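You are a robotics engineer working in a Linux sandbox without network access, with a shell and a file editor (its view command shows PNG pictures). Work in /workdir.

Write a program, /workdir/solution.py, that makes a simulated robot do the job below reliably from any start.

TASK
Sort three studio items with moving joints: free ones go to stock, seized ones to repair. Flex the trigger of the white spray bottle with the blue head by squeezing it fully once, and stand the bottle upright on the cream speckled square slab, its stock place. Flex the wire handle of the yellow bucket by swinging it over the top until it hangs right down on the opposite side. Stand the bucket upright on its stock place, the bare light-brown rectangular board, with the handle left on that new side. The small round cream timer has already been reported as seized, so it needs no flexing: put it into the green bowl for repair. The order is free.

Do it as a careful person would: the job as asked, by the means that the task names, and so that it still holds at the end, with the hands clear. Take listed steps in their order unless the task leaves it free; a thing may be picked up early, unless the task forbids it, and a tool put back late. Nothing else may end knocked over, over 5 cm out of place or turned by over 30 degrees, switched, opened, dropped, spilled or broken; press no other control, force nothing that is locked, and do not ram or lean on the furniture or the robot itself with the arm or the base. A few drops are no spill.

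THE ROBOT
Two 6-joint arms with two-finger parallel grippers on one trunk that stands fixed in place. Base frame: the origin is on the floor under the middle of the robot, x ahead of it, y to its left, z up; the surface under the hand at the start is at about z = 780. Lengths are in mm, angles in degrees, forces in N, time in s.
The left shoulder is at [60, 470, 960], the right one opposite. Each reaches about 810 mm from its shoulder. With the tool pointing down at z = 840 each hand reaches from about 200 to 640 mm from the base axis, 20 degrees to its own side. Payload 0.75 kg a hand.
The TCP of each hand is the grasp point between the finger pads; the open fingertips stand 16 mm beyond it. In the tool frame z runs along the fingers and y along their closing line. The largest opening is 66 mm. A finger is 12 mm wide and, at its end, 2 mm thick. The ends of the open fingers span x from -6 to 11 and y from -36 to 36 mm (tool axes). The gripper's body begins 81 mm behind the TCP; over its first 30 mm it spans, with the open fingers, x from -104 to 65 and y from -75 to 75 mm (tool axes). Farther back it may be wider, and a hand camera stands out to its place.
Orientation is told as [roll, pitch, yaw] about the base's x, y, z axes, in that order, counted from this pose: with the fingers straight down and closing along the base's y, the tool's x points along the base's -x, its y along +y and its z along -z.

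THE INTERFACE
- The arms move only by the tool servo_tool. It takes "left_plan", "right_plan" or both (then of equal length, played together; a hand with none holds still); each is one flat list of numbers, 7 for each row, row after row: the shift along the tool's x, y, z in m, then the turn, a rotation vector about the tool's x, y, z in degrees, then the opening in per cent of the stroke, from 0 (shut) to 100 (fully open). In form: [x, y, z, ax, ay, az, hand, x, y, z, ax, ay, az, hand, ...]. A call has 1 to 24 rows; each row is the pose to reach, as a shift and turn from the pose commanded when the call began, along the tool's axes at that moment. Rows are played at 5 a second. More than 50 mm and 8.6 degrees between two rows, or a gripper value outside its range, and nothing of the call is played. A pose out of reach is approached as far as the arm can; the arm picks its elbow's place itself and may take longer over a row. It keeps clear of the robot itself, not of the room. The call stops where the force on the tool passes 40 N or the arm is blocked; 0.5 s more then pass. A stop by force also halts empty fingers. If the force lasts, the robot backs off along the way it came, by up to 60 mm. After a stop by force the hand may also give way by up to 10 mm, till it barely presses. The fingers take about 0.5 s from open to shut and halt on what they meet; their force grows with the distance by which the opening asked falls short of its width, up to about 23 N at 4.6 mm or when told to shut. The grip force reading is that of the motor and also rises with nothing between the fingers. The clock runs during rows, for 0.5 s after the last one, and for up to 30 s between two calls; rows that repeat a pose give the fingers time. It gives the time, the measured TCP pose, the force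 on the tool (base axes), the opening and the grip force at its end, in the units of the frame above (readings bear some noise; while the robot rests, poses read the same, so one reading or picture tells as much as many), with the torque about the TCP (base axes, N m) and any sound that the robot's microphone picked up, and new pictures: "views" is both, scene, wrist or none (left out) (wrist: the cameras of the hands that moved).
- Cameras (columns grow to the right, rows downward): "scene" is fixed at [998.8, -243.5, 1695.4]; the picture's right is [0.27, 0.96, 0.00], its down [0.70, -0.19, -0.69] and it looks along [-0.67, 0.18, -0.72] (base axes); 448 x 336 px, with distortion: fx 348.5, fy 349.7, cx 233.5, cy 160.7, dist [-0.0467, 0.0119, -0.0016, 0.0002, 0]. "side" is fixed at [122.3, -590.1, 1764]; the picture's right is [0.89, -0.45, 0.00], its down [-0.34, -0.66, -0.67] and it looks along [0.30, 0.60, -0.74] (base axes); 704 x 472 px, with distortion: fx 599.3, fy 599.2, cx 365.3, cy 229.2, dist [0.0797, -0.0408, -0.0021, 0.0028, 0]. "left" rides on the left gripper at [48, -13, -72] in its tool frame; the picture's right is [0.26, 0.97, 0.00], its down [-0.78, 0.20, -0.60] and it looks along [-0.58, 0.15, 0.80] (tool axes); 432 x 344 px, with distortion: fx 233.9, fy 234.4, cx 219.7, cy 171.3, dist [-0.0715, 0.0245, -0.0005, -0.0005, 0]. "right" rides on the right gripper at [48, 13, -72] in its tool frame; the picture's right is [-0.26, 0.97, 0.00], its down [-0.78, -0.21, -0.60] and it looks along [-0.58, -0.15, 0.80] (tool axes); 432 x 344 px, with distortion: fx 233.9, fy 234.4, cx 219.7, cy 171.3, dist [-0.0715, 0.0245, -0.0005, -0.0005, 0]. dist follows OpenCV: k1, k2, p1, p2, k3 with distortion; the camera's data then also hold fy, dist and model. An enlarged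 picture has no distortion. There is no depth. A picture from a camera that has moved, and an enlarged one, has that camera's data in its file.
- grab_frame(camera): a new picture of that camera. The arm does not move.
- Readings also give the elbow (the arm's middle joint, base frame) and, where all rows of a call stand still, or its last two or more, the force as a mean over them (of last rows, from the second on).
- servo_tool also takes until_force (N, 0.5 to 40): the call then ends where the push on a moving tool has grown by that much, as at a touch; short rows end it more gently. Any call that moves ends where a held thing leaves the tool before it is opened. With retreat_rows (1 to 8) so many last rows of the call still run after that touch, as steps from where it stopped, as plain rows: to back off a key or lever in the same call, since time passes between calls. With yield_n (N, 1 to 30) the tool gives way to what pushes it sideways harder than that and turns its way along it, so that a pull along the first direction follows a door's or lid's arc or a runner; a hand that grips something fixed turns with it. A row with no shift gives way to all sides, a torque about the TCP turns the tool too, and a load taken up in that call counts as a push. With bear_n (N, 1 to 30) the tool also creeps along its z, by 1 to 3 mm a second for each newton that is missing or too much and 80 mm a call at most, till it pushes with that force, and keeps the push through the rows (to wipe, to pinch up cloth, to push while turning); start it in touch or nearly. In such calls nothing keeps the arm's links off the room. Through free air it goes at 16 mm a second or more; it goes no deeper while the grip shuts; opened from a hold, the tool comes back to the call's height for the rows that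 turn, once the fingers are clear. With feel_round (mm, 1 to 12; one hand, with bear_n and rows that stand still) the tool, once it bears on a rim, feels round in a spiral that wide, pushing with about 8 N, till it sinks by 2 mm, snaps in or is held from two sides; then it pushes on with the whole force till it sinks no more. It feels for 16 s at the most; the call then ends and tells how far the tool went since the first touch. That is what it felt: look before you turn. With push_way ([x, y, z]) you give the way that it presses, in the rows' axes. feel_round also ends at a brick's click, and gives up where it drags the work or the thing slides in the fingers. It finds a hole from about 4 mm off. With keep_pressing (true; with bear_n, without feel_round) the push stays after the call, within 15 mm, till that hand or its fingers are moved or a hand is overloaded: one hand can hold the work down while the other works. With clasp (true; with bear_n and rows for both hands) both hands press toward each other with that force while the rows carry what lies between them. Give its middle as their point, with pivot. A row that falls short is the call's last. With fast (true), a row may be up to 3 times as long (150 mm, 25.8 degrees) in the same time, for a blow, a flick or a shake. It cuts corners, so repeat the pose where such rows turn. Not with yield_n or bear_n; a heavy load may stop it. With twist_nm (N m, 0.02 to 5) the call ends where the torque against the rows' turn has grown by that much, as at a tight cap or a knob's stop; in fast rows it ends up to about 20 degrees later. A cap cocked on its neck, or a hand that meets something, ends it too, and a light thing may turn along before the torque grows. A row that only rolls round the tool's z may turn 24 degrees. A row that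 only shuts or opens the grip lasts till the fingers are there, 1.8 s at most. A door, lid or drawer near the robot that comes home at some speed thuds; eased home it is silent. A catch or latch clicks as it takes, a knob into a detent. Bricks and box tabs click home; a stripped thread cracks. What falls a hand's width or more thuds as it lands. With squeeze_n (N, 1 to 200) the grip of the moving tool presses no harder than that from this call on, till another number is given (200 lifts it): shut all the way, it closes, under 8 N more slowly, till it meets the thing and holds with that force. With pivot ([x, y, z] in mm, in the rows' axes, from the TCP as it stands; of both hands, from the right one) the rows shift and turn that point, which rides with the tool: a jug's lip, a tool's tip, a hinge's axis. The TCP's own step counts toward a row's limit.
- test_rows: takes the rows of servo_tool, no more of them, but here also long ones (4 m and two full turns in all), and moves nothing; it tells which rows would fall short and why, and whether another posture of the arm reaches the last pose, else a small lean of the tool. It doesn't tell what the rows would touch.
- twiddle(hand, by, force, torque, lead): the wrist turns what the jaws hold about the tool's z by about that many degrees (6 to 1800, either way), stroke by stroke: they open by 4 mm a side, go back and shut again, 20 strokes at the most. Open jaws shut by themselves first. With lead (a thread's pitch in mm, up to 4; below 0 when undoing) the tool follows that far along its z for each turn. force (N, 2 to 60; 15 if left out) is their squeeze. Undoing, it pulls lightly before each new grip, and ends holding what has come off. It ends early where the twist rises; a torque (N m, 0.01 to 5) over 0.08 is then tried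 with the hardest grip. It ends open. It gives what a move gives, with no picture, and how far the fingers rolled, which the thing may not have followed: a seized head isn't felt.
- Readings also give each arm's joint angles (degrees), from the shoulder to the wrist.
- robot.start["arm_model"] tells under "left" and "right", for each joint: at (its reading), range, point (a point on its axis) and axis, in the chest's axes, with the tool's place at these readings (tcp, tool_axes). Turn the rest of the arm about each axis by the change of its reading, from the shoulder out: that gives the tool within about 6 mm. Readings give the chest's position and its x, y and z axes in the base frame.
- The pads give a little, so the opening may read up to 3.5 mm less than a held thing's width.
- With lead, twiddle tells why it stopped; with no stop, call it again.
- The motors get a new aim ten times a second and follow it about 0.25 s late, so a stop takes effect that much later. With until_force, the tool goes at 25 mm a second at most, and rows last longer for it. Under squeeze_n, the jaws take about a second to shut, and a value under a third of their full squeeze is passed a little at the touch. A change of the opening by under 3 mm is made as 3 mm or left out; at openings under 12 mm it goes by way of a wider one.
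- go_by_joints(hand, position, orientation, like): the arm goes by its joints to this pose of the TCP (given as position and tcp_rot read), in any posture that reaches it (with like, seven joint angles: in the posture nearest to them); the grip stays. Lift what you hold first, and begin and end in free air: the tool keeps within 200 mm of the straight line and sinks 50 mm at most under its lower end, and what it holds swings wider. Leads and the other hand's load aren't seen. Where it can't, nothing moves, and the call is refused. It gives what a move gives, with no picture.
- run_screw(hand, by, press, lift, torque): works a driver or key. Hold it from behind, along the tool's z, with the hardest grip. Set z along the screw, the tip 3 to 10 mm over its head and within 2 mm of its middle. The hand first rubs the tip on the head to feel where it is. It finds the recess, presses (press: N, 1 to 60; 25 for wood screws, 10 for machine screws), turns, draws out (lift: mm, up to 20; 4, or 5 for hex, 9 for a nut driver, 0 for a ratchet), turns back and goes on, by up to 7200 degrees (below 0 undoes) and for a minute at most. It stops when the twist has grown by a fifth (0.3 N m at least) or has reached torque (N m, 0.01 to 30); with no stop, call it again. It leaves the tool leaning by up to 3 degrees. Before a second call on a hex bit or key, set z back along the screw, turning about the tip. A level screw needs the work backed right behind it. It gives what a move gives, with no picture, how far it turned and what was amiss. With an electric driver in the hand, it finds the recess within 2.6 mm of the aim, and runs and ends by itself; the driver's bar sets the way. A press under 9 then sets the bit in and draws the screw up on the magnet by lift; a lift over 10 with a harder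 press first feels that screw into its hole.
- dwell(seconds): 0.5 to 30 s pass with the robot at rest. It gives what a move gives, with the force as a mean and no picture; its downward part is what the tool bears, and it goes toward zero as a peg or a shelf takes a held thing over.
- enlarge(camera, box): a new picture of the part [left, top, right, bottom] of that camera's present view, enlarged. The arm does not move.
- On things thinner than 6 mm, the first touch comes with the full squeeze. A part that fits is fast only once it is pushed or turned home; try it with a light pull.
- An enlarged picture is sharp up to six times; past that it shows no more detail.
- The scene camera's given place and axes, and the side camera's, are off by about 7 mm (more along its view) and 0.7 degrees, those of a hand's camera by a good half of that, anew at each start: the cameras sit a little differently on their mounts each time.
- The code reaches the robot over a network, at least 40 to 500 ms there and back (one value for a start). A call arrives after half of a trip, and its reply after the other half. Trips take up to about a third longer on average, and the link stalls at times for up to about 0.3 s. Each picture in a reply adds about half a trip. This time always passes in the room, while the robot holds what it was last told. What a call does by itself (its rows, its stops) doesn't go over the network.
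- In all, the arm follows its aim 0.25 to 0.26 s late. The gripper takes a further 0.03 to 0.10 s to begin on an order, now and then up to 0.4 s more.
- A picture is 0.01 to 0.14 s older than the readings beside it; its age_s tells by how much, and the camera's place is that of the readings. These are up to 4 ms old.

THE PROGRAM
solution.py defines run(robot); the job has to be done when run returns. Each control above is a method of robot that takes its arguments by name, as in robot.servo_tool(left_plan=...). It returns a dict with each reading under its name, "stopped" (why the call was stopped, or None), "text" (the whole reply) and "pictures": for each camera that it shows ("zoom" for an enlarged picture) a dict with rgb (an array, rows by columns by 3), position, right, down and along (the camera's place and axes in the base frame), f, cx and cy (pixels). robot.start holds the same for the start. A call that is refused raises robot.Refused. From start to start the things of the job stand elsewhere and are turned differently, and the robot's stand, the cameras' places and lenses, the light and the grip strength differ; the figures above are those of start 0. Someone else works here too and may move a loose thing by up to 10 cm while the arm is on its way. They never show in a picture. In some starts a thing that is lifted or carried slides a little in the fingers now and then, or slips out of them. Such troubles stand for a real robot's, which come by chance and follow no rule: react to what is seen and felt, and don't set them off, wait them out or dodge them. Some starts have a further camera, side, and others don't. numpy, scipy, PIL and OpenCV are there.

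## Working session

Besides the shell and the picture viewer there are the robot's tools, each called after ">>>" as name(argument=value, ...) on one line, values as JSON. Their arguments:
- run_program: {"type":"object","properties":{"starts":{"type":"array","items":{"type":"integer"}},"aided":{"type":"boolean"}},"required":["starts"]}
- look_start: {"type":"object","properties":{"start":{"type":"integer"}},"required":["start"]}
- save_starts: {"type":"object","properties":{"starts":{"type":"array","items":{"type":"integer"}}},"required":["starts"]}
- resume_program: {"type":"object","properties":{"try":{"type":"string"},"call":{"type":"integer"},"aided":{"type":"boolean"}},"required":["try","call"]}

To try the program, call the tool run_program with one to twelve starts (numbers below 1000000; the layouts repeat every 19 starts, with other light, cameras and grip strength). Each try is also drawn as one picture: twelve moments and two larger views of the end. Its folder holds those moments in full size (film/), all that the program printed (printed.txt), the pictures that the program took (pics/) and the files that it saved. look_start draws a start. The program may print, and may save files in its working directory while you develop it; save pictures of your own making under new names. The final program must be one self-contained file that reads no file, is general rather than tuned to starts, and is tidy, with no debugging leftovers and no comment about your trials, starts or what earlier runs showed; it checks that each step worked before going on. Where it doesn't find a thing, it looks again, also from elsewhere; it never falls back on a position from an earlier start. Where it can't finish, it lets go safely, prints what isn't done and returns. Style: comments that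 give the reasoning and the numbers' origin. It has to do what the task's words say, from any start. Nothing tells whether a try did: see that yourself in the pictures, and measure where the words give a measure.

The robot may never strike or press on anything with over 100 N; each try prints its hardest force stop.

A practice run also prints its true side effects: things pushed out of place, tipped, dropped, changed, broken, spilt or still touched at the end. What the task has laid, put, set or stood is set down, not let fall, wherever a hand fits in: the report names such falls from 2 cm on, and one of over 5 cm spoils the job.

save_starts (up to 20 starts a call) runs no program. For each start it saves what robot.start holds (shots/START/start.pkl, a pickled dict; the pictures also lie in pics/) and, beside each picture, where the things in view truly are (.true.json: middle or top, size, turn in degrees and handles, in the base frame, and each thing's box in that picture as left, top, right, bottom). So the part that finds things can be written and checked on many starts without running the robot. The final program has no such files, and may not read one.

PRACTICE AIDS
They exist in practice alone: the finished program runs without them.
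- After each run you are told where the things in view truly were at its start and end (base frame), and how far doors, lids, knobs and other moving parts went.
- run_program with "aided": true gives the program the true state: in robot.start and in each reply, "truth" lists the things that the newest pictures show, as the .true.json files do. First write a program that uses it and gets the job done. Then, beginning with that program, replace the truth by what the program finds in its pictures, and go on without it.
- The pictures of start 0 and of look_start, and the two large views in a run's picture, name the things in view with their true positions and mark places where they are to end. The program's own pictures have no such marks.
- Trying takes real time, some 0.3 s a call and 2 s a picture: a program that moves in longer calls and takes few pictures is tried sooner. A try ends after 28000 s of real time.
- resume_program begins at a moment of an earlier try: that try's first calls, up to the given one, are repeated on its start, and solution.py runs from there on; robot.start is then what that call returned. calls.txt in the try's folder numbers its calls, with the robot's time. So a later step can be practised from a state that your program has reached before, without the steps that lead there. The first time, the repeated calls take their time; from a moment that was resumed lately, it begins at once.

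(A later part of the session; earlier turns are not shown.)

```bash
cd /workdir/dev; cat parts/40_track.py parts/50_arm.py parts/60_survey.py
```

```text
class Eye:
    """A hand camera. Its place on the gripper is a few millimetres off the one it reports,
    so it is measured once against the fingertips."""

    def __init__(self, pic, pos, rot, gap):
        view = View(pic)
        self.tint = view.tint
        self.told = (rot.T @ (view.pos - pos), rot.T @ view.rot)
        fingers = finger_shape(gap)

        def placed(x):
            mount = turn(x[3:]) @ self.told[1]
            return mount.T, -mount.T @ (self.told[0] + x[:3])

        moves = np.mgrid[-10:11, -10:11, -8:9:2].reshape(3, -1).T.astype(float)
        score = sweep(view, fingers, *placed(np.zeros(6)), -moves @ self.told[1], 1.5)
        x, _, self.support = fit(view, fingers, placed, np.r_[moves[np.argmax(score)], 0, 0, 0],
                                 np.zeros(6), np.diag([3, 3, 3, 0.3, 0.3, 0.3]) ** 2, 1.5)
        self.pos, self.rot = self.told[0] + x[:3], turn(x[3:]) @ self.told[1]

    def view(self, pic, gap, held=None):
        """The picture with the camera's true place on the tool, and the tool's read pose."""
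        view = View(pic, self.tint)
        rot = view.rot @ self.told[1].T
        view.tcp = view.pos - rot @ self.told[0]
        view.pos, view.rot = view.tcp + rot @ self.pos, rot @ self.rot
        view.cover(finger_shape(gap), self.rot.T, -self.rot.T @ self.pos)
        if held:
            shape, axes, origin = held
            view.cover(shape, self.rot.T @ axes, self.rot.T @ (origin - self.pos))
        return view


class Track:
    """Where a standing thing is as one hand has to reckon it. The hand truly lies up to
    25 mm and 6 degrees from its readings, but that error changes slowly. So the state is
    the thing's place in the frame of the readings (x, y, z, yaw) and the turn that takes
    the read tool axes to the true ones; each picture refines both."""

    def __init__(self, shape, pose):
        self.shape = shape
        self.x = np.r_[pose, 0.0, 0.0, 0.0]
        self.cov = np.diag([20, 20, 12, 2.5, 2.5, 2.5, 2.5]) ** 2
        self.last = None

    @property
    def pos(self):
        return self.x[:3]

    @property
    def yaw(self):
        return self.x[3]

    def to_hand(self, point, rot):
        """The pose to read for the tool to be truly at `point` of the thing, with axes
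        `rot` in the thing's frame."""
        frame = rot_z(self.yaw)
        return self.pos + frame @ point, turn(-self.x[4:]) @ frame @ rot

    @staticmethod
    def seen_by(view):
        def placed(x):
            true = turn(x[4:])
            rot = true @ view.rot
            return rot.T @ rot_z(x[3]), rot.T @ (x[:3] - view.tcp - true @ (view.pos - view.tcp))
        return placed

    def drift(self, view):
        """The error of the readings drifts with the way the hand has gone since the last look."""
        if self.last is not None:
            way = norm(view.tcp - self.last.tcp) + 3 * norm(rotvec_of(view.rot @ self.last.rot.T))
            self.cov = self.cov + np.diag([0.7 + 0.04 * way] * 3 + [0.2] + [0.3 + 0.006 * way] * 3) ** 2
        self.last = view

    def update(self, view, reach):
        """Looks for the thing within `reach` mm of where it was. Returns whether it is seen."""
        placed, first = self.seen_by(view), self.last is None
        self.drift(view)
        grain = max(0.6 * self.shape.grain, reach / 20)
        side = np.arange(-reach, reach + 1, grain)
        moves = np.array(np.meshgrid(side, side, side[abs(side) <= 30])).reshape(3, -1).T
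        score = sweep(view, self.shape, *placed(self.x), moves @ turn(self.x[4:]) @ view.rot, grain)
        score -= 0.0007 * np.linalg.norm(moves * (1, 1, 3), axis=1)
        # A picture tells distance worst, so the best match of each 25 mm of distance is fitted.
        ray = self.pos + rot_z(self.yaw) @ self.shape.core.mean(0) - view.pos
        layers, fits = np.round(moves @ ray / norm(ray) / 25), []
        for layer in np.unique(layers[score >= min(score.max(), 0.5 * score.max())]):
            move = moves[np.argmax(np.where(layers == layer, score, -1))]
            # Farther off than drift explains, the thing has been moved, and maybe turned.
            far = norm(move) * (norm(move) > 10)
            cov = self.cov + np.diag([far, far, min(far, 5), 0 if first else 0.2 * far, 0, 0, 0]) ** 2
            fits.append(fit(view, self.shape, placed, self.x + np.r_[move, 0, 0, 0, 0], self.x, cov, grain))
        x, cov, self.support = max(fits, key=lambda found: found[2] - 0.001 * norm(found[0] - self.x))
        if self.support > 0.35:
            self.x, self.cov = x, cov
        return self.support > 0.35


# ----------------------------------------------------------------------------------------
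# The arms
# ----------------------------------------------------------------------------------------

STROKE = 66.0


class Trouble(Exception):
    """A step did not work out; the job is looked at afresh."""


# Points that stand for the open gripper (tool frame): fingertips, finger roots and body.
GRIPPER = np.array([(4, y, 16) for y in (-36, 36)]
                   + list(itertools.product((-24, 24), (-63, 63), (-50,)))
                   + list(itertools.product((-104, -20, 65), (-75, 0, 75), (-81, -140))), float)
LINK_RADIUS = 45.0


def room_around(points, obstacles):
    """The least distance from points to upright cylinders (x, y, radius, top)."""
    x, y, radius, top = np.reshape(obstacles, (-1, 4)).T[:, :, None]
    beside = np.hypot(points[:, 0] - x, points[:, 1] - y) - radius
    return float(np.maximum(beside, points[:, 2] - top).min(initial=1000.0))


def clearance(hand, path, obstacles):
    """The least distance of gripper and forearm from the obstacles and the table."""
    obstacles = [*obstacles, (0, 0, 1e4, TABLE_Z)]
    frames = [forward(hand, q) for q in path]
    gripper = np.concatenate([GRIPPER @ rot.T + pos for pos, rot, _, _ in frames])
    forearm = np.concatenate([np.linspace(elbow, wrist, 6) for _, _, elbow, wrist in frames])
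    return min(room_around(gripper, obstacles), room_around(forearm, obstacles) - LINK_RADIUS)


def joint_path(hand, postures):
    """Steps of 30 mm and 7 degrees at most from each posture to the next."""
    path = []
    for a, b in zip(postures, postures[1:]):
        frames = [forward(hand, q) for q in np.linspace(a, b, 11)]
        way = sum(max(norm(f[0] - g[0]), 4.3 * norm(rotvec_of(f[1] @ g[1].T)))
                  for f, g in zip(frames, frames[1:]))
        path += list(np.linspace(a, b, int(max(way / 30, np.abs(b - a).max() / 7)) + 2)[1:])
    return path


def postures_for(hand, poses, spare, obstacles):
    """Joint angles for a run of poses, all with the wrist the same way round, or None if
    one is out of reach or within a centimetre of an obstacle."""
    options = []
    for pose in poses:
        options.append(inverse(hand, *pose, spare))
        if not options[-1]:
            return None
    for first in sorted(options[0], key=lambda q: abs(q[3])):
        path = [first]
        for found in options[1:]:
            path += [q for q in found if np.abs(q - path[-1]).max() < 60][:1]
        if len(path) == len(poses) and clearance(hand, path, obstacles) > 10:
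            return path
    return None


class Arm:
    """One arm. Its joints are soft: each rests short of its command by a sag and by its
    friction, on the side it last moved to. Moves are given as joint angles to be read, and
    are sent with that lag added."""

    def __init__(self, robot, hand):
        self.robot, self.hand = robot, hand
        self.read(robot.start)
        self.home = self.q
        self.side = np.zeros(6)
        self.opening = STROKE
        self.eye = Eye(robot.start["pictures"][hand], self.pos, self.rot, self.gap)

    def read(self, reply):
        self.q = np.delete(vec(*reply[self.hand + "_joint angles"]), 2)
        self.pos = vec(*reply[self.hand + "_position"])
        self.rot = Rotation.from_euler("xyz", reply[self.hand + "_tcp_rot"],
                                       degrees=True).as_matrix() @ TOOL_DOWN
        self.gap = reply[self.hand + "_finger_gap"]
        self.grip = reply[self.hand + "_finger_force"]
        self.force = vec(*reply[self.hand + "_wrist_force"])

    def command(self, q, side):
        """The pose to command for the joints to come to rest at q. The shoulder's sag and
        friction grow with the hand's lever (fitted to free moves); the friction is taken a
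        sixth too low, so that a joint never overshoots."""
        pos, _, _, wrist = forward(self.hand, q)
        lever = norm(((pos + wrist) / 2 - SHOULDER[self.hand])[:2]) / 1000
        sag = vec(0, 0.4 - 3.6 * lever, 0, 0, 0, 0)
        friction = vec(0.1, 1.85 * lever, 0.32, 0.1, 0.18, 0.12)
        return forward(self.hand, q + sag + side * friction)[:2]

    def joints_for(self, pos, rot, near=None):
        near = self.q if near is None else near
        found = inverse(self.hand, pos, rot)
        if not found:
            raise Trouble(f"the {self.hand} hand can't reach {np.round(pos)}")
        return min(found, key=lambda q: np.abs(q - near).sum())

    def line(self, pos, rot, step=25.0):
        """Joint angles along a straight move, `step` mm (or a quarter as many degrees) apart."""
        spin = rotvec_of(rot @ self.rot.T)
        count = int(max(norm(pos - self.pos), 4 * norm(spin)) / step) + 1
        path = [self.q]
        for share in np.arange(1, count + 1) / count:
            path.append(self.joints_for(self.pos + share * (pos - self.pos),
                                        turn(share * spin) @ self.rot, path[-1]))
        return path[1:]

    def play(self, path, opening=None, **options):
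        """Runs through the joint angles in `path`. Returns why it was stopped, or None."""
        self.opening = self.opening if opening is None else opening
        poses, anchor = [self.command(self.q, self.side)], self.q
        for q in path:
            moving = np.abs(q - anchor) > 0.07
            side = np.where(moving, np.sign(q - anchor), self.side)
            if side[1] != self.side[1]:  # take up the shoulder's play before the rest sets off
                poses.append(self.command(anchor, side))
            poses.append(self.command(q, side))
            self.side, anchor = side, np.where(moving, q, anchor)
        steps = [poses[0]]
        for (a, rot_a), (b, rot_b) in zip(poses, poses[1:] + poses[-1:]):
            spin = rotvec_of(rot_b @ rot_a.T)
            count = int(max(norm(b - a) / 45, norm(spin) / 8)) + 1
            steps += [(a + k / count * (b - a), turn(k / count * spin) @ rot_a)
                      for k in range(1, count + 1)]
        while len(steps) > 1:
            (origin, axes), rows = steps[0], []
            for pos, rot in steps[1:25]:
                rows += [*(pos - origin) @ axes / 1000, *rotvec_of(axes.T @ rot),
                         100 * self.opening / STROKE]
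            reply = self.robot.servo_tool(**{self.hand + "_plan": [float(v) for v in rows]},
                                          views="none", **options)
            self.read(reply)
            if reply["stopped"]:
                self.side = vec(0, 1, 0, 0, 0, 0)  # the command is reset, and the shoulder sags
                return reply["stopped"]
            steps = steps[24:]
        return None

    def follow(self, path, opening=None, **options):
        stopped = self.play(path, opening, **options)
        if stopped:
            raise Trouble(f"the {self.hand} arm was stopped: {stopped}")

    def move(self, pos, rot, step=25.0, opening=None, within=None):
        """A straight move; with `within`, corrected till the reading is that near."""
        self.follow(self.line(pos, rot, step), opening)
        for _ in range(4 if within else 0):
            if norm(self.pos - pos) > within:
                self.follow(self.line(pos, rot, step))

    def fingers(self, opening, squeeze=200):
        self.follow([self.q] * 4, opening, squeeze_n=squeeze)

    def look(self, held=None):
        """`held`: shape, axes and origin (tool frame) of a thing that blocks the view."""
        pic = self.robot.grab_frame(camera=self.hand)["pictures"][self.hand]
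        return self.eye.view(pic, self.gap, held)

    def travel(self, goal, obstacles, opening=None):
        """Goes by the joints to the posture `goal`: directly if that keeps clear, else by way
        of the start's raised shoulder and elbow, where the hand passes over everything."""
        raised = [np.r_[q[0], self.home[1:3], q[3:]] for q in (self.q, goal)]
        paths = [joint_path(self.hand, [self.q, *via, goal])
                 for via in ([], raised[:1], raised[1:], raised)]
        enough = min(50, clearance(self.hand, [self.q, goal], obstacles) - 5)
        self.follow(max(paths, key=lambda p: min(enough, clearance(self.hand, p, obstacles))), opening)
        if np.abs(self.q - goal).max() > 20:
            raise Trouble(f"the {self.hand} arm took another posture")


# ----------------------------------------------------------------------------------------
# Where the things are
# ----------------------------------------------------------------------------------------

THINGS = {"timer": TIMER, "bowl": BOWL, "bottle": BOTTLE, "slab": SLAB, "bucket": BUCKET, "board": BOARD}
# Radius and height of an upright cylinder round each thing that an arm could strike.
BULK = {"timer": (TIMER_RADIUS, TIMER_HEIGHT), "bowl": (BOWL_RADIUS, BOWL_FLOOR + TIMER_HEIGHT),
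        "bottle": (60.0, 204.0), "bucket": (HANDLE_RADIUS + 5, BUCKET_HEIGHT)}
WORK_MIDDLE, WORK_HALF = vec(450, 0, TABLE_Z), (300, 600)  # the table within the arms' reach
# Quality of a sighting: true ones mostly score over SURE, chance fits under LIKELY.
SURE, LIKELY, FAINT = 0.7, 0.55, 0.4


class Survey:
    """Finds things with the fixed cameras, and with the hands' where those fail. A camera
    places everything up to 35 mm off, but all alike; so each camera's sightings are kept
    apart, and the way from a thing to its goal is taken within one camera."""

    def __init__(self, robot, arms):
        self.robot, self.arms = robot, arms
        pictures = robot.start["pictures"]
        self.tints = {camera: View(pic).tint for camera, pic in pictures.items()}
        self.fixed = [camera for camera in pictures if camera not in arms]
        self.seen = {}
        self.raised = None  # the bucket's turn, while its handle may be standing up

    def place(self, name):
        """[x, y, z, yaw]: the mean of the sightings, with the turn of the best."""
        poses = list(self.seen[name].values())
        return np.r_[np.mean(poses, axis=0)[:3], poses[0][3]]

    def way(self, name, goal):
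        """The level shift that takes one thing onto another."""
        ways = [self.seen[goal][c] - pose for c, pose in self.seen[name].items() if c in self.seen[goal]]
        return np.mean(ways or [self.place(goal) - self.place(name)], axis=0)[:3] * (1, 1, 0)

    def obstacles(self, but=None):
        found = [(*self.place(name)[:2], radius, TABLE_Z + height)
                 for name, (radius, height) in BULK.items() if name in self.seen and name != but]
        if self.raised is not None and but != "bucket":
            for y in (-110, -55, 0, 55, 110):
                x, y, z = rot_z(self.raised) @ (0, y, np.sqrt(160**2 - y**2)) + self.place("bucket")[:3]
                found.append((x, y, 30, z + HINGE_HEIGHT))
        return found

    def look(self, camera):
        return View(self.robot.grab_frame(camera=camera)["pictures"][camera], self.tints[camera])

    def close_up(self, camera, view, shape, pose):
        rot, shift = standing(view)(pose)
        uv = view.pixels(np.concatenate([corners for _, corners in shape.parts]) @ rot.T + shift)
        middle = (uv.min(0) + uv.max(0)) / 2
        half = np.maximum(0.65 * np.ptp(uv, axis=0).max(), view.size / 14)
        box = np.r_[np.clip(middle - half, 0, view.size - 20), np.clip(middle + half, 20, view.size)]
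        reply = self.robot.enlarge(camera=camera, box=[int(v) for v in box])
        return View(reply["pictures"]["zoom"], self.tints[camera])

    def check(self, camera, view, shape, pose, half):
        """(quality, pose) of the best match near a pose, in an enlarged picture."""
        zoom, z = self.close_up(camera, view, shape, pose), pose[2]
        score, pose = search(zoom, shape, pose, (half, half))[0]
        for _ in range(2):  # the second round starts nearer, and so finds the finer edges
            pose, _, support = fit(zoom, shape, standing(zoom), pose, np.r_[pose[:2], z, pose[3]],
                                   np.diag([20, 20, 1, 15]) ** 2, shape.grain)
        return (score + support) / 2, pose

    def sight(self, camera, shape, middle, half):
        """(quality, pose) of the best match in one camera."""
        view, found = self.look(camera), [(0.0, None)]
        for score, pose in search(view, shape, middle, half):
            if score > 0.1 and found[-1][0] < SURE:
                found.append(self.check(camera, view, shape, pose, 30))
        return max(found, key=lambda item: item[0])

    def hanging(self, shape, goal, height):
        """The level offset of a hanging thing's foot from a goal, and its lean (a rotation
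        vector), or None if no fixed camera shows it well."""
        found = []
        for camera in set(self.fixed) & set(self.seen[goal]):
            pose = self.seen[goal][camera] + (0, 0, height, 0)
            zoom = self.close_up(camera, self.look(camera), shape, pose)
            x = np.r_[search(zoom, shape, pose, (60, 60))[0][1][:3], 0, 0]

            def placed(x):
                return zoom.rot.T @ turn([*x[3:], 0]), zoom.rot.T @ (x[:3] - zoom.pos)

            for _ in range(2):
                x, _, support = fit(zoom, shape, placed, x, np.r_[pose[:3], 0, 0],
                                    np.diag([40, 40, 2, 4, 4]) ** 2, shape.grain)
            if support > LIKELY:
                found.append((np.r_[x[:2] - pose[:2], 0], np.r_[x[3:], 0]))
        return np.mean(found, axis=0) if found else None

    def note(self, name, sightings, least):
        """Keeps the best sighting, if it is good enough, and those that agree with it."""
        ranked = sorted(sightings.items(), key=lambda item: -item[1][0])
        quality, best = ranked[0][1]
        if quality < least:
            return False
        self.seen[name] = {camera: pose for camera, (score, pose) in ranked
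                           if score >= FAINT and norm(pose[:2] - best[:2]) < 70}
        return True

    def refresh(self, name, middle=None, least=LIKELY):
        """Looks again near a place (where the thing was, if none is given); no arm moves."""
        middle = self.place(name) if middle is None else middle
        return self.note(name, {c: self.sight(c, THINGS[name], middle, (130, 130)) for c in self.fixed}, least)

    def confirm(self, name):
        """Makes sure of a goal that may be partly hidden by now; such a one is measured badly,
        so its old place stands unless another fits clearly better. Returns whether it does."""
        if name not in self.seen:
            self.find(name)
            return False
        best = 0.0
        for camera, pose in self.seen[name].items():
            if camera in self.fixed and best < LIKELY:
                quality, now = self.check(camera, self.look(camera), THINGS[name], pose, 8)
                best = max(best, quality if norm(now[:2] - pose[:2]) < 20 else 0.0)
        return best >= LIKELY or not self.refresh(name, least=max(LIKELY, best + 0.15))

    def find(self, name, rise=0.0):
        """Looks everywhere for a thing whose foot is `rise` over the table."""
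        where = (THINGS[name], WORK_MIDDLE + rise * UP, WORK_HALF)
        sightings = {camera: self.sight(camera, *where) for camera in self.fixed}
        if self.note(name, sightings, LIKELY):
            return self.place(name)
        for inward, arm in itertools.product((45, 15), self.arms.values()):
            # The start's posture, turned inward and with the camera tipped farther down.
            arm.travel(arm.home + (inward, 0, 0, 0, 10, 0), self.obstacles())
            sightings[arm.hand, inward] = self.sight(arm.hand, *where)
            sightings.update({camera: self.sight(camera, *where) for camera in self.fixed})
            arm.travel(arm.home, self.obstacles())
            if self.note(name, sightings, LIKELY):
                return self.place(name)
        if not self.note(name, sightings, FAINT):
            raise Trouble(f"the {name} is not to be seen")
        return self.place(name)
```

```bash
cd /workdir/dev; cat parts/70_job.py parts/72_timer.py parts/74_bottle.py
```

```text
# ----------------------------------------------------------------------------------------
# What the three jobs share. A station is a tool pose (point, axes) in a thing's own frame.
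# ----------------------------------------------------------------------------------------

# Degrees kept free at each joint's stop when planning. The widest leaves 30 mm of reach for
# the errors of cameras and readings; narrower ones are taken only if nothing else will do.
SPARES = (12, 7, 3)
CARRY_HEIGHT = 32.0  # clears slab and board when the readings are 10 mm off; a slip falls little


def placed_at(pose, stations):
    frame = rot_z(pose[3])
    return [(pose[:3] + frame @ point, frame @ rot) for point, rot in stations]


def between(a, b, count=6):
    """Poses (x, y, z, yaw) of a thing along a straight carry."""
    return np.linspace(a, np.r_[b[:3], a[3] + wrap(b[3] - a[3])], count)


class Job:
    """Base of the three jobs: attempt() does what is left to do, or raises Trouble."""

    slide = 0.0  # how far the thing can slide down in the fingers and still be held

    def __init__(self, arms, survey):
        self.arms, self.survey = arms, survey
        self.arm = None  # the arm that is at work
        self.origin = None  # the pose at which it picked up what it holds

    def arms_by_distance(self, pose):
        return sorted(self.arms.values(), key=lambda arm: norm(pose[:3] - SHOULDER[arm.hand]))

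    def set_out(self, arm, posture, opening=STROKE):
        if self.arm not in (None, arm):
            self.withdraw()
        self.arm = arm
        arm.travel(posture, self.survey.obstacles(), opening)

    def watch(self, track, name, reach, held=None):
        if not track.update(self.arm.look(held), reach):
            raise Trouble(f"the {name} is no longer where it was")

    def close_in(self, track, name, stations, within, held=None):
        """Goes from station to station, looking again at each. At the last it stays until a
        new picture finds the tool `within` mm of its aim, so the thing is at rest, too."""
        for station in stations[:-1]:
            self.arm.move(*track.to_hand(*station), within=4)
            self.watch(track, name, 18, held)
        for _ in range(4):
            self.arm.move(*track.to_hand(*stations[-1]), step=12, within=within)
            self.watch(track, name, 12, held)
            off = norm(track.to_hand(*stations[-1])[0] - self.arm.pos)
            if off < 1.3 * within:
                return
        if off > 3 * within:
            raise Trouble(f"the hand does not settle at the {name}")

    def pick_up(self, name, width, height):
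        """Shuts the fingers on something `width` wide (the pads give by up to 3.5 mm)."""
        arm = self.arm
        arm.fingers(0)
        if not width - 5 < arm.gap < width + 3:
            raise Trouble(f"the fingers missed the {name}")
        self.origin = (arm.pos, arm.rot, arm.gap, height)
        self.carry(arm.pos + height * UP, arm.rot, step=8)

    def holds(self):
        return self.origin is not None and abs(self.arm.gap - self.origin[2]) < 6

    def carry(self, pos, rot, step=14):
        self.arm.move(pos, rot, step, within=3)
        if not self.holds():
            raise Trouble("the load has slipped out")

    def set_down(self, level, slid=0.0):
        """Lowers the load till it is felt to stand, which should be with the TCP at `level`, or
        up to `slid` higher if it has slid in the fingers. The arm gives about 3 mm for each
        newton, so the command must go well below that."""
        arm = self.arm
        # The first centimetre goes unfelt: the joints' friction changes sides there.
        arm.follow(arm.line(arm.pos - max(8, arm.pos[2] - level - 20 - slid) * UP, arm.rot, 6))
        arm.play(arm.line(np.r_[arm.pos[:2], level - 40], arm.rot, 3), until_force=6)
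        if arm.pos[2] > level + 12:  # friction, or a touch? Only a touch stops it twice.
            arm.play(arm.line(np.r_[arm.pos[:2], level - 25], arm.rot, 3), until_force=6)
        if arm.pos[2] > level + 15 + slid:
            raise Trouble("the load came to rest too high")

    def let_go(self, opening):
        self.origin = None
        self.arm.fingers(opening)
        if self.arm.gap < opening - 5:
            self.arm.fingers(opening)

    def withdraw(self):
        """Draws the fingers straight back, as far as the arm can, and goes home."""
        arm = self.arm
        for back in (90, 60, 30):
            if inverse(arm.hand, arm.pos - back * arm.rot[:, 2], arm.rot):
                arm.move(arm.pos - back * arm.rot[:, 2], arm.rot, step=14)
                break
        arm.travel(arm.home, self.survey.obstacles())
        self.arm = None

    def recover(self):
        """Puts back what is still held and clears the hand away."""
        arm = self.arm
        if arm is None:
            return
        try:
            if self.holds():
                pos, rot, _, height = self.origin
                self.carry(np.r_[arm.pos[:2], max(arm.pos[2], pos[2] + height)], arm.rot)
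                self.carry(np.r_[pos[:2], arm.pos[2]], rot)
                self.set_down(pos[2], self.slide)
        except Trouble as trouble:
            print(trouble)
        self.let_go(min(STROKE, arm.gap + 14))
        self.withdraw()


# ----------------------------------------------------------------------------------------
# The timer: taken from above by its body, below the seized dial
# ----------------------------------------------------------------------------------------

TIMER_GRIP = 36.0  # TCP over its foot: the fingertips then close 20 mm above that
OVER_BOWL = TIMER_GRIP + BOWL_HEIGHT + 36  # clears the rim even if it slides to the fingertips


def from_above(*points):
    return [(vec(*point), aim(0, 90)) for point in points]


class TimerJob(Job):
    title = "timer into the bowl"
    slide = 22.0
    # The camera looks ahead of the fingers, so the first looks are taken from behind.
    approach = from_above((-70, 0, 220), (-30, 0, 145), (0, 0, 105), (0, 0, 86))
    entry = from_above((0, 0, 66), (0, 0, TIMER_GRIP))
    delivery = from_above((12, 0, OVER_BOWL), (0, 0, OVER_BOWL - 10), (0, 0, TIMER_GRIP + BOWL_FLOOR))

    def heading_at(self, arm, name, stations, obstacles, spare):
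        """The thing's pose with a turn that suits the gripper, and the first posture."""
        place = self.survey.place(name)
        for twist in (0, 25, -25, 50, -50, 80, -80):
            pose = np.r_[place[:3], heading(place[:3] - SHOULDER[arm.hand]) + twist]
            path = postures_for(arm.hand, placed_at(pose, stations), spare, obstacles)
            if path:
                return pose, path[0]
        return None

    def plan(self):
        for spare, arm in itertools.product(SPARES, self.arms_by_distance(self.survey.place("timer"))):
            pick = self.heading_at(arm, "timer", self.approach + self.entry,
                                   self.survey.obstacles(but="timer"), spare)
            drop = self.heading_at(arm, "bowl", self.delivery[:2], self.survey.obstacles(), spare)
            if pick and drop:
                return arm, *pick, drop[0]
        raise Trouble("no arm reaches both timer and bowl")

    def attempt(self):
        self.survey.confirm("bowl")
        self.survey.find("timer")
        if norm(self.survey.way("timer", "bowl")) < BOWL_RADIUS - TIMER_RADIUS:
            return
        arm, timer, posture, bowl = self.plan()
        self.set_out(arm, posture)
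        track = Track(TIMER, timer)
        self.watch(track, "timer", 60)
        # The timer is only 4 mm narrower than the open fingers.
        self.close_in(track, "timer", self.approach[1:], 1.0)
        arm.move(*track.to_hand(*self.entry[0]), step=8, within=1.2)
        self.watch(track, "timer", 8)
        arm.move(*track.to_hand(*self.entry[1]), step=8)
        self.pick_up("timer", 2 * TIMER_RADIUS, OVER_BOWL - TIMER_GRIP)
        goal = self.deliver(track, bowl[3])
        self.let_go(STROKE)
        self.check(goal)
        self.withdraw()

    def deliver(self, timer, yaw):
        held = (TIMER, TOOL_DOWN, vec(0, 0, TIMER_GRIP))
        for _ in range(3):
            bowl = Track(BOWL, np.r_[timer.pos + self.survey.way("timer", "bowl"), yaw])
            bowl.x[4:] = timer.x[4:]
            self.carry(*bowl.to_hand(*self.delivery[0]))
            try:
                self.watch(bowl, "bowl", 36, held)
                self.close_in(bowl, "bowl", self.delivery[1:2], 3.0, held)
            except Trouble:
                if not self.holds() or self.survey.confirm("bowl"):
                    raise
            else:
                self.set_down(bowl.to_hand(*self.delivery[2])[0][2], self.slide)
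                return bowl
        raise Trouble("the hand camera does not find the bowl")

    def check(self, bowl):
        self.arm.move(*bowl.to_hand(*from_above((0, 0, OVER_BOWL))[0]), step=12)
        self.arm.move(*bowl.to_hand(*self.approach[0]))
        timer = Track(TIMER, bowl.x[:4] + (0, 0, BOWL_FLOOR, 0))
        timer.x[4:] = bowl.x[4:]
        view = self.arm.look()
        if not (bowl.update(view, 30) and timer.update(view, 30)
                and norm((timer.pos - bowl.pos)[:2]) < BOWL_RADIUS - TIMER_RADIUS):
            raise Trouble("the timer is not seen in the bowl")
        self.survey.seen.pop("timer")


# ----------------------------------------------------------------------------------------
# The spray bottle: squeezed from the side where it stands, then carried by its neck
# ----------------------------------------------------------------------------------------

NECK_HEIGHT, NECK_WIDTH, NECK_OPENING = 146.0, 30.0, 44.0
# From the collar's back to the trigger is 64 mm at rest and about 52 mm at its stop.
SQUEEZED_GAP = (46.0, 55.0)


def from_side(azimuth, x, steps):
    """Stations for (distance of the fingertips from the point x, height) pairs. The slight
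    dip keeps the wrist up; the camera is underneath and sees head and trigger from below."""
    rot = aim(azimuth, 6)
    return [(vec(x, 0, z) - (16 + away) * rot[:, 2] * (1, 1, 0), rot) for away, z in steps]


def squeeze_stations(azimuth, height=163.5):
    """One finger passes behind the collar, the other before the trigger: high up, where the
    two are nearest. Then they sink, to press the trigger with a longer lever; under 161 mm
    its slanting end would wedge the bottle between the open fingers."""
    return (from_side(azimuth, 14.3, [(110, 178), (60, 174), (30, 172), (16, 171), (7, 171)])
            + from_side(azimuth, 15.3, [(-5, 169)]) + from_side(azimuth, 16.2, [(-10, height)]))


def neck_stations(azimuth):
    return from_side(azimuth, 0, [(110, 165), (60, 152), (24, NECK_HEIGHT), (-12, NECK_HEIGHT)])


class BottleJob(Job):
    title = "spray bottle flexed and on the slab"
    flexed, squeezes = False, 0

    def squeeze_plan(self, pose):
        obstacles = self.survey.obstacles(but="bottle")
        for spare, arm, azimuth in itertools.product(SPARES[:2], self.arms_by_distance(pose),
                                                     (-88, 88, -82, 82, -94, 94)):
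            path = postures_for(arm.hand, placed_at(pose, squeeze_stations(azimuth)), spare, obstacles)
            if path:
                return arm, azimuth, path[0]
        return None

    def carry_plans(self, pose, goal):
        """Ways to take the bottle by its neck, from any side but the trigger's, to a point."""
        obstacles = self.survey.obstacles(but="bottle")
        if room_around(np.linspace(pose[:3], goal, 12), obstacles) < 45:
            return
        for spare, arm, azimuth in itertools.product(SPARES[:2], self.arms_by_distance(goal),
                                                     (-88, 88, -100, 100, -65, 65, -35, 35, 0)):
            stations = neck_stations(azimuth)
            pick = placed_at(pose, stations)
            if not postures_for(arm.hand, pick, spare, obstacles):
                continue
            for twist in (0, 20, -20, 40, -40, 60, -60):
                end = np.r_[goal, pose[3] + twist]
                way = [placed_at(p, stations)[-1] for p in between(pose, end)]
                path = postures_for(arm.hand, pick + way + placed_at(end, stations[::-1]), spare, obstacles)
                if path:
                    yield arm, azimuth, path[0], end

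    def relay_plan(self, pose, will_do):
        """A carry to a place on the bare board from where the next step can be done."""
        self.survey.confirm("board")
        board = self.survey.place("board")
        for x, y in ((40, 60), (0, 0), (-40, 60), (40, -60), (-40, -60)):
            spot = board[:3] + rot_z(wrap(2 * board[3]) / 2) @ (x, y, BOARD_TOP)
            for plan in itertools.islice(self.carry_plans(pose, spot), 12):
                if will_do(plan[-1]):
                    return plan
        raise Trouble("no arm can get at the bottle")

    def attempt(self):
        for _ in range(5):
            self.survey.confirm("slab")
            slab = self.survey.place("slab")[:3] + SLAB_TOP * UP
            pose = self.survey.find("bottle")
            if norm(self.survey.way("bottle", "slab")) < 90:
                pose = self.survey.find("bottle", SLAB_TOP)
            # Its foot is 34 mm in radius and the slab 90 mm: this leaves 20 mm to the edge.
            if self.flexed and norm(self.survey.way("bottle", "slab")) < 36:
                return
            if not self.flexed:
                plan = self.squeeze_plan(pose)
                if plan:
                    self.squeeze(pose, *plan)
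                else:
                    self.move(pose, "board", *self.relay_plan(pose, self.squeeze_plan))
            else:
                def to_slab(start):
                    return next(self.carry_plans(start, slab), None)
                plan = to_slab(pose)
                if plan:
                    self.move(pose, "slab", *plan)
                else:
                    self.move(pose, "board", *self.relay_plan(pose, to_slab))
            self.withdraw()
        raise Trouble("the bottle is not on the slab")

    def squeeze(self, pose, arm, azimuth, posture):
        stations = squeeze_stations(azimuth, 163.5 - 2.5 * min(self.squeezes, 2))
        self.set_out(arm, posture)
        track = Track(BOTTLE, pose)
        self.watch(track, "bottle", 54)
        self.close_in(track, "bottle", stations[1:-2], 1.0)
        for station in stations[-2:]:
            arm.move(*track.to_hand(*station), step=4, within=1.5)
        # The trigger's spring yields 0.3 mm for each newton; at the stop, more force gains nothing.
        self.squeezes += 1
        arm.fingers(0, squeeze=15)
        arm.fingers(0, squeeze=15)
        eased = arm.gap
        arm.fingers(0)
        self.flexed = SQUEEZED_GAP[0] < arm.gap < SQUEEZED_GAP[1] and eased - arm.gap < 1.3
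        self.let_go(STROKE)
        self.back_out(track, azimuth)
        if not self.flexed:
            raise Trouble("the trigger did not go to its stop")

    def back_out(self, track, azimuth):
        """The fingers rise to where they are free, and leave only if the bottle stays behind."""
        arm = self.arm
        for height in (169, 171, 173):
            inside, outside = from_side(azimuth, 15.0, [(-10, height), (10, height)])
            self.close_in(track, "bottle", [inside], 1.5)
            stood = track.x
            arm.move(*track.to_hand(*outside), step=5, within=2)
            if track.update(arm.look(), 18) and norm(track.pos - stood[:3]) < 7:
                return
            track.x = stood
        raise Trouble("the bottle clings to the fingers")

    def move(self, pose, onto, arm, azimuth, posture, end):
        stations = neck_stations(azimuth)
        self.set_out(arm, posture, NECK_OPENING)
        track = Track(BOTTLE, pose)
        self.watch(track, "bottle", 54)
        self.close_in(track, "bottle", stations[1:-1], 2.0)
        arm.move(*track.to_hand(*stations[-1]), step=8, within=2)
        self.pick_up("bottle", NECK_WIDTH, CARRY_HEIGHT)
        start, beside = track.x[:4].copy(), end[:3] - self.survey.place(onto)[:3]
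        for _ in range(3):  # the goal may be moved while the bottle is on its way
            way = self.survey.way("bottle", onto)
            track.x[:4] = start + np.r_[way + beside * (1, 1, 0), end[3] - pose[3]]
            track.x[2] = start[2] + end[2] - pose[2]
            pos, rot = track.to_hand(*stations[-1])
            self.carry(np.r_[pos[:2], arm.pos[2]], rot)
            if self.survey.confirm(onto):
                break
        self.set_down(pos[2])
        self.let_go(NECK_OPENING)
        self.survey.seen["bottle"] = {"hand": end}
```

```bash
cd /workdir/dev; cat parts/76_bucket.py parts/90_run.py harness.py; cat t_plan.py
```

```text
# ----------------------------------------------------------------------------------------
# The bucket: its handle is raised in the loose fork of the fingers, pinched at the top for
# the carry, and let down on the other side once the bucket stands on the board
# ----------------------------------------------------------------------------------------

ROLLER_WIDTH, FORK_OPENING = 18.0, 30.0  # the width reads less behind the fingertips
FORK_DEPTH = 14.0  # how far the fingertips reach past the roller's axis
# Leaning along the roller gives the arm reach; more than this brings the camera to the wire.
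TOP_SLANT = 46.0
SLANTS = (-15, -35, -55, 15, 35, 50)  # at the start; those below 0 give the camera its best view


def fork(swing, tilt, slant, depth=FORK_DEPTH, along=0.0, ahead=0.0):
    """A station with a finger on either side of the roller. The fingers point at the hinge,
    as for a swing of `tilt`, but lean by `slant` along the roller. `along` shifts them along
    it and `ahead` the way it swings. The middle of a pad lies 4 mm off the TCP."""
    tangent, axis, radial = rot_y(tilt).T
    cos, sin = np.cos(np.radians(slant)), np.sin(np.radians(slant))
    z = sin * axis - cos * radial
    rot = np.stack([np.cross(z, tangent), -tangent, z], 1)
    return roller_at(swing) + along * axis + ahead * tangent + rot @ (-4.15, 0, depth / cos - 16), rot


def lookout(side, face, slant):
    """A station that shows the roller against the bucket's yellow. The handle hangs at `side`
    (-1 or 1) or stands up (0); `face` is the side from which the hand comes."""
    return fork(side * HANDLE_STOP, face * 60, slant, -125 * np.cos(np.radians(slant)))


def entering(side, face, slant):
    """Rows (the arguments of fork) that get the roller between the open fingers: those from
    which the bucket is watched, and the rest."""
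    if not side:
        return [(0, face * 65, slant, depth) for depth in (-58, -25, -14, -1)], [(0, face * 65, slant)]
    # A hanging handle is too near the wall for the fork. One fingertip lifts it past the rim,
    # toward the roller's end, where the wall curves away and leaves 5 mm more room.
    stop, level, end = side * HANDLE_STOP, side * 90, -28 * np.sign(slant)
    looks = [(stop, level, slant, depth, end, -15 * side) for depth in (-58, -25, -14, -1)]
    lift = [(side * swing, level, slant, -1, end, -23 * side) for swing in np.linspace(91, 72, 10)]
    return looks, lift + [(side * 68, side * 80, slant, FORK_DEPTH, end / 2, -23 * side),
                          (side * 60, side * 65, slant, FORK_DEPTH, 0, -5 * side)]


def raising(side, face, slant, tilt):
    """Rows of (swing, tilt, slant) up to the top."""
    return np.linspace((side * 60, face * 65, slant), (0, tilt, TOP_SLANT), 19)[1:]


def lowering(side, tilt):
    """Rows of (swing, tilt, slant) down to where the lower finger nears the rim."""
    return np.linspace((0, tilt, TOP_SLANT), (side * 65, side * 58, TOP_SLANT), 19)[1:]


def leaving(side):
    """The lower finger sinks on while it slides out from under the roller."""
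    return np.linspace((side * 66, side * 59, TOP_SLANT, 12), (side * 78, side * 66, TOP_SLANT, -30), 10)


def forks(*runs):
    return [fork(*row) for rows in runs for row in rows]


class HandleTrack(Track):
    """The bucket while its handle moves with the fingers. The wrist turns by 100 degrees and
    more meanwhile, and the readings' error changes by more than the fork is deep."""

    def follow(self, view, swing, along=4):
        """Refines the track by the roller, which tells nothing along its swing, and the rim."""
        self.drift(view)
        seen = self.seen_by(view)

        def placed(x):
            rot, shift = seen(x[:7])
            return rot @ rot_y(x[7]), shift + rot @ roller_at(x[7])

        mean, found = np.r_[self.x, swing], []
        rot, shift = placed(mean)
        moves = np.mgrid[-12:12.1:1.2, 0:1, -12:12.1:1.2].reshape(3, -1).T
        for y in range(-along, along + 1, 4):
            if (shift + rot @ (0, y, 0))[2] > 60:  # any nearer, and its end would be at the lens
                score = sweep(view, ROLLER, rot, shift + rot @ (0, y, 0), moves @ rot.T, 1.3)
                score -= 0.005 * abs(moves[:, 2]) + 0.002 * abs(y)
                found.append((score.max(), *moves[np.argmax(score)] + (0, y, 0)))
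        score, ahead, y, out = max(found, default=(0, 0, 0, 0))
        start = mean + np.r_[rot_z(self.yaw) @ rot_y(swing) @ (0, y, out), 0, 0, 0, 0,
                             np.degrees(ahead / HANDLE_RADIUS)]
        x, cov, self.support = fit(view, ROLLER, placed, start, mean, block_diag(self.cov, 30**2), 1.5)
        if score + self.support > 0.85:
            self.x, self.cov = x[:7], cov[:7, :7]
        x, cov, support = fit(view, BUCKET, seen, self.x, self.x, self.cov, 6)
        if support > 0.25:
            self.x, self.cov = x, cov


class BucketJob(Job):
    title = "bucket handle swung over and bucket on the board"
    # The bucket's turn is told so that its handle started on side -1 and is to end on side 1.
    yaw, side = None, -1

    def attempt(self):
        self.survey.confirm("board")
        self.survey.find("bucket")
        if norm(self.survey.way("bucket", "board")) < 60:
            self.survey.find("bucket", BOARD_TOP)
        swing = self.find_handle()
        if self.side != 1 or not self.on_board():
            self.swing_over(swing, *self.plan())
            if self.find_handle() != HANDLE_STOP:
                raise Trouble("the handle does not hang on its new side")
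        self.withdraw()
        self.survey.refresh("bucket")
        if not self.on_board():
            raise Trouble("the bucket is not in the middle of the board")

    def on_board(self, slack=0.0):
        """Its foot is 102 mm in radius; the board reaches 120 and 140 mm from its middle."""
        off = self.survey.way("bucket", "board") @ rot_z(self.survey.place("board")[3])
        return abs(off[0]) < 15 + slack and abs(off[1]) < 24 + slack

    def find_handle(self):
        """Looks where the handle is likeliest, then elsewhere. Returns its swing."""
        if self.yaw is None:
            for yaw in (0, 80, -80, 180):
                if self.look_for_handle(-1, yaw, 60) is not None:
                    return -HANDLE_STOP
        else:
            for side in sorted((0, 1, -1), key=lambda side: side != self.side):
                swing = self.look_for_handle(side, self.yaw, 24)
                if swing is not None:
                    return swing
        if self.side == -1:
            self.yaw = None
        raise Trouble("the bucket's handle is not to be seen")

    def look_for_handle(self, side, yaw, spread):
        """The handle's swing, if it is at `side` of a bucket turned within `spread` of `yaw`."""
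        place = self.survey.place("bucket")[:3]
        for slant, arm, sign, face in itertools.product(
                SLANTS, self.arms_by_distance(place), (1, -1), [side] if side else (-1, 1)):
            station = lookout(sign * side, sign * face, slant)
            pose = placed_at(np.r_[place, yaw + 90 - 90 * sign], [station])
            path = postures_for(arm.hand, pose, SPARES[1], self.survey.obstacles())
            if path:
                break
        else:
            return None
        self.set_out(arm, path[0])
        track, view = Track(BUCKET, np.r_[place, yaw]), arm.look()
        if not track.update(view, 60):
            raise Trouble("the bucket is no longer where it was")
        found, moves = [], np.mgrid[-9:10:3, 0:1, -9:10:3].reshape(3, -1).T.astype(float)
        for twist, swing in itertools.product(np.arange(-spread, spread + 1, 3),
                                              [side * HANDLE_STOP] if side else (-8, -4, 0, 4, 8)):
            rot, shift = Track.seen_by(view)(np.r_[track.pos, yaw + twist, track.x[4:]])
            score = sweep(view, ROLLER, rot, shift + rot @ roller_at(swing), moves @ rot.T, 3)
            found.append((score.max(), yaw + twist, swing))
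        score, yaw, swing = max(found)
        if score < 0.62:
            return None
        self.yaw, self.side = yaw, side
        self.survey.raised = None if side else yaw
        return swing

    def plan(self):
        """An arm and the fork's leans. With sign -1 all stations are taken in the bucket's
        frame turned half round. The board's far side is at the end of the arm's reach, so
        the bucket may be turned a little on the way."""
        place, obstacles = self.survey.place("bucket")[:3], self.survey.obstacles(but="bucket")
        goal = self.survey.place("board")[:3] + BOARD_TOP * UP
        for spare, arm, sign, slant, tilt in itertools.product(
                SPARES, self.arms_by_distance(place), (1, -1), SLANTS, (-35, 35)):
            side, start = sign * self.side, np.r_[place, self.yaw + 90 - 90 * sign]
            face = side or np.sign(tilt)
            looks, lift = entering(side, face, slant)
            top = [fork(0, tilt, TOP_SLANT)]
            poses = placed_at(start, [lookout(side, face, slant)]
                              + forks(looks, lift[::3], raising(side, face, slant, tilt)[::3]) + top)
            if not postures_for(arm.hand, poses, spare, obstacles):
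                continue
            down = top + forks(lowering(sign, tilt)[::3], leaving(sign)[::3])
            for twist in (0, -15, 15, -25, 25, -35, 35, -45, 45):
                end = np.r_[goal, start[3] + twist]
                way = [placed_at(p + (0, 0, CARRY_HEIGHT, 0), top)[0] for p in between(start, end)]
                path = postures_for(arm.hand, poses + way + placed_at(end, down), spare, obstacles)
                if path:
                    return arm, path[0], start, sign, slant, tilt, twist
        raise Trouble("no arm can take the bucket to the board")

    def swing_over(self, swing, arm, posture, start, sign, slant, tilt, twist):
        side = sign * self.side
        face = side or np.sign(tilt)
        self.set_out(arm, posture)
        track = HandleTrack(bucket_with_handle(sign * swing), start)
        self.watch(track, "bucket", 54)
        looks, lift = entering(side, face, slant)
        self.close_in(track, "bucket", forks(looks[:-1]), 1.2)
        arm.move(*track.to_hand(*fork(*looks[-1])), step=6, within=1.2)
        self.watch(track, "bucket", 8)
        self.side = 0
        self.yaw = self.survey.raised = track.yaw + 90 - 90 * sign
        self.turn_handle(track, lift[:-2], 5)
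        self.turn_handle(track, lift[-2:], 1)
        arm.fingers(FORK_OPENING)
        self.turn_handle(track, raising(side, face, slant, tilt), 2)
        for _ in range(4):
            self.carry_to_board(track, fork(0, tilt, TOP_SLANT), twist)
            twist = 0
            if self.on_board(slack=-4):
                break
        self.turn_handle(track, lowering(sign, tilt), 2)
        self.guide(track, leaving(sign))
        self.side = 1
        arm.move(arm.pos - 40 * arm.rot[:, 2], arm.rot)

    def guide(self, track, rows):
        path = [self.arm.q]
        for station in forks(rows):
            goal = self.arm.joints_for(*track.to_hand(*station), path[-1])
            way = norm(forward(self.arm.hand, goal)[0] - forward(self.arm.hand, path[-1])[0])
            path += list(np.linspace(path[-1], goal, int(way / 9) + 2)[1:])
        self.arm.follow(path[1:])

    def turn_handle(self, track, rows, every):
        for first in range(0, len(rows), every):
            part = rows[first:first + every]
            self.guide(track, part)
            track.follow(self.arm.look(), part[-1][0])

    def carry_to_board(self, track, top, twist):
        arm, survey = self.arm, self.survey
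        survey.confirm("board")
        way = survey.way("bucket", "board")
        rise = BOARD_TOP if norm(way) > 100 else 0.0
        for _ in range(2):
            arm.move(*track.to_hand(*top), step=6, within=2)
            track.follow(arm.look(), 0)
        arm.move(*track.to_hand(*top), step=6, within=2)
        self.pick_up("handle", ROLLER_WIDTH, CARRY_HEIGHT - BOARD_TOP + rise)
        track.x[:4] += np.r_[way + rise * UP, twist]
        pos, rot = track.to_hand(*top)
        self.carry(np.r_[pos[:2], arm.pos[2]], rot, step=11)
        self.yaw = survey.raised = self.yaw + twist
        self.hang_plumb(track, top)
        self.set_down(track.to_hand(*top)[0][2])
        self.let_go(FORK_OPENING)
        track.cov = track.cov + np.diag([12, 12, 3, 2, 0, 0, 0]) ** 2
        track.follow(arm.look(), 0, along=32)
        if not survey.refresh("bucket", survey.place("board") + (0, 0, BOARD_TOP, 0)):
            raise Trouble("the bucket is not seen near the board")

    def hang_plumb(self, track, top):
        """The pads hold the roller at whatever lean the hand has taken on, and 5 degrees put
        the foot 35 mm aside. So the hand is set right by what the fixed cameras see."""
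        arm = self.arm
        for _ in range(3):
            arm.robot.dwell(seconds=1.5)  # the bucket stops swinging
            self.survey.confirm("board")
            seen = self.survey.hanging(BUCKET, "board", CARRY_HEIGHT)
            if seen is None:
                return
            off, lean = seen
            hinge = rot_z(track.yaw)[:, 1]
            lean -= (lean @ hinge) * hinge  # about the hinge it hangs freely
            off += np.cross(np.radians(lean), roller_at(0))
            if norm(off) < 6 and norm(lean) < 1.5:
                return
            track.x[:3] -= off
            track.x[4:] += lean
            pos, rot = track.to_hand(*top)
            self.carry(np.r_[pos[:2], arm.pos[2]], rot, step=6)


# ----------------------------------------------------------------------------------------


def see_through(job, robot):
    """Tries a job until it is done. Returns whether it is."""
    for _ in range(6):
        try:
            job.attempt()
            return True
        except (Trouble, robot.Refused) as trouble:
            print(f"{job.title}: {trouble}; looking again")
        for _ in range(3):
            try:
                job.recover()
                break
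            except (Trouble, robot.Refused) as trouble:
                print(f"{job.title}: {trouble}")
    return False


def run(robot):
    arms = {hand: Arm(robot, hand) for hand in ("left", "right")}
    survey = Survey(robot, arms)
    for name in THINGS:
        try:
            survey.find(name)
        except Trouble as trouble:
            print(trouble)
    # The bucket comes last: on the board it would stand in the way to the other two.
    for kind in (TimerJob, BottleJob, BucketJob):
        print("done:" if see_through(kind(arms, survey), robot) else "NOT done:", kind.title)
"dev wrapper: logs what core does, with truth when aided"
import sys,os,traceback; sys.path.insert(0,'/workdir/dev')
import core
from dv import *
class Spy:
    def __init__(s,robot):
        s._r=robot; s.start=robot.start; s.Refused=robot.Refused; s.th={t['name']:t for t in robot.start.get('truth',[]) or []}; s.last=robot.start; s.n=0; s.time=robot.start['time']; s.pics=[]; s.prev={}
    def __getattr__(s,name):
        f=getattr(s._r,name)
        def call(**kw):
            o=f(**kw); s.n+=1
            for t in o.get('truth',[]) or []: s.th[t['name']]=t
            if 'time' in o and 'left_position' in o: s.last=o
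            if 'time' in o: s.time=o['time']
            if o.get('pictures'): s.pics.append((s.n,name,kw if name!='servo_tool' else {},o['pictures'],dict(s.th))); s.changes()
            if o.get('stopped'): log('STOP',o['stopped'][:110])
            if o.get('sound'): log('SOUND',o['sound'])
            return o
        return call
    def changes(s):
        for k,n in list(NAMES.items())+[('handle','reclaim bucket handle'),('trigger','trigger of the water sprayer')]:
            t=s.th.get(n)
            if t is None: continue
            v=vec(t['now']) if k in('handle','trigger') else vec(*t['centre'],t['yaw'],t.get('tilt',0))
            if k in s.prev and np.abs(v-s.prev[k]).max()>1.5: log('  TRUE',k,v); s.prev[k]=v
            s.prev.setdefault(k,v)
S=[None]; F=[None]; V=[]
def log(*a): print('%d %.0fs'%(S[0].n,S[0].time),*a,file=F[0],flush=True)
def wrapm(cls,name,after):
    f=getattr(cls,name)
    def g(self,*a,**k):
        r=f(self,*a,**k)
        try: after(self,r,*a,**k)
        except Exception as e: log('LOGERR',name,repr(e))
        return r
    setattr(cls,name,g)
def name_of(shape): return next((k for k,v in THINGS.items() if v is shape),'bucket+h')
def upd(t,r,view,reach):
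    log('  track',name_of(t.shape),r,t.x,'sup %.2f'%t.support); overlay(view,[(t.shape,Track.seen_by(view)(t.x))],1).save('v%03d.jpg'%S[0].n)
wrapm(Track,'update',upd)
def sighted(s,r,cam,shape,*a):
    T=true_pose(name_of(shape),S[0].th)
    log('  sight',cam,name_of(shape),'%.2f'%r[0],r[1],'' if T is None or r[1] is None else 'err %s'%(r[1]-T)[:2])
wrapm(Survey,'sight',sighted)
def st(a): return 'p %s q %s gap %.1f grip %.1f F %s'%(a.pos,a.q.round(),a.gap,a.grip,a.force)
def fing(a,r,*x,**k):
    log('fingers',a.hand,x,k,st(a))
    if S[0].th and TRUTH[0]: S[0].grab_frame(camera=a.hand)
TRUTH=[True]
wrapm(Arm,'fingers',fing)
wrapm(Arm,'travel',lambda a,r,*x,**k:log('travel',a.hand,st(a)))
def sd(j,r,level,*a):
    log('set_down level %.1f'%level,st(j.arm))
    if S[0].th: S[0].grab_frame(camera='scene')
wrapm(Job,'set_down',sd)
wrapm(Survey,'confirm',lambda s,r,n:log('confirm',n,r))
def pk(j,r,*a):
    log('picked',a,st(j.arm))
    if S[0].th: S[0].grab_frame(camera='scene')
wrapm(Job,'pick_up',pk)
wrapm(Job,'close_in',lambda j,r,track,name,stations,*a:log('close_in',name,'err',rot_z(-track.yaw)@(j.arm.pos-track.to_hand(*stations[-1])[0])))
wrapm(BucketJob,'look_for_handle',lambda j,r,*a:log('look_for_handle',a,r,j.yaw,'best %.2f'%last.pop('m',0)))
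wrapm(BucketJob,'plan',lambda j,r,*a:log('plan',r[0].hand,r[2:]))
_fit=core.fit; _sw=core.sweep; last={}
def fit2(view,shape,placed,start,mean,*a):
    r=_fit(view,shape,placed,start,mean,*a); last[shape]=(placed(r[0]),r[0],r[2],np.array(mean))
    return r
def sw2(view,shape,*a):
    r=_sw(view,shape,*a)
    if shape is ROLLER: last['m']=max(last.get('m',0),r.max())
    return r
core.fit=fit2; core.sweep=sw2
def fol(t,r,view,swing,**k):
    R,B=last[ROLLER],last[BUCKET]; d=(rot_z(t.yaw)@rot_y(swing)).T@(R[1]-R[3])[:3]
    log('  follow %.0f: roller %.2f+%.2f d %s sw %.1f rim %.2f d %s -> %s'%(swing,last.pop('m',0),R[2],d[1:],R[1][7],B[2],(B[1]-B[3])[:3],t.x))
    overlay(view,[(ROLLER,R[0]),(BUCKET,B[0])],1).save('v%03d.jpg'%S[0].n)
wrapm(HandleTrack,'follow',fol)
wrapm(Survey,'hanging',lambda s,r,*a:log('hanging',None if r is None else r.ravel()))
def _print(*a): log('PRINT',*a); print(*a)
core.print=_print
def run(robot):
    S[0]=Spy(robot); F[0]=open('log.txt','w')
    try: core.run(S[0])
    except Exception: log(traceback.format_exc()); print(traceback.format_exc()[-400:])
    finally: pickle.dump((robot.start,S[0].pics),open('spy.pkl','wb'))
from dv import *
import core,sys
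class A:
    def __init__(s,h): s.hand=h
arms={h:A(h) for h in('left','right')}
def survey(th,moved=None,d=(0,0,0,0)):
    s=Survey.__new__(Survey); s.raised=None; s.seen={n:{'c':true_pose(n,th)+(d if n==moved else 0)} for n in NAMES}; s.find=lambda n,r=0:s.place(n); return s
last=[0]; _p=core.postures_for
def pf(h,p,spare,o): last[0]=spare; return _p(h,p,spare,o)
core.postures_for=pf
def bucket(s,side=-1):
    s.seen['bottle']={'c':s.place('slab')}; s.seen.pop('timer'); j=BucketJob(arms,s); j.yaw=s.place('bucket')[3]; j.side=side
    try: r=j.plan(); return (r[0].hand[0],*r[3:],'sp',last[0])
    except Trouble: return None
if __name__=='__main__':
  for i in (0,1,2,4,7,11):
    _,th=start(i); t=time.time()
    print(i,[bucket(survey(th),side) for side in(-1,0,1)],'%.1fs'%(time.time()-t))
    print('   moved',[bucket(survey(th,'bucket',vec(*d,0,0))) for d in((100,0),(-70,0),(0,100),(0,-100),(-70,-70))])
    print('   board',[bucket(survey(th,'board',vec(*d,0,0))) for d in((100,0),(0,100),(70,70))])
```

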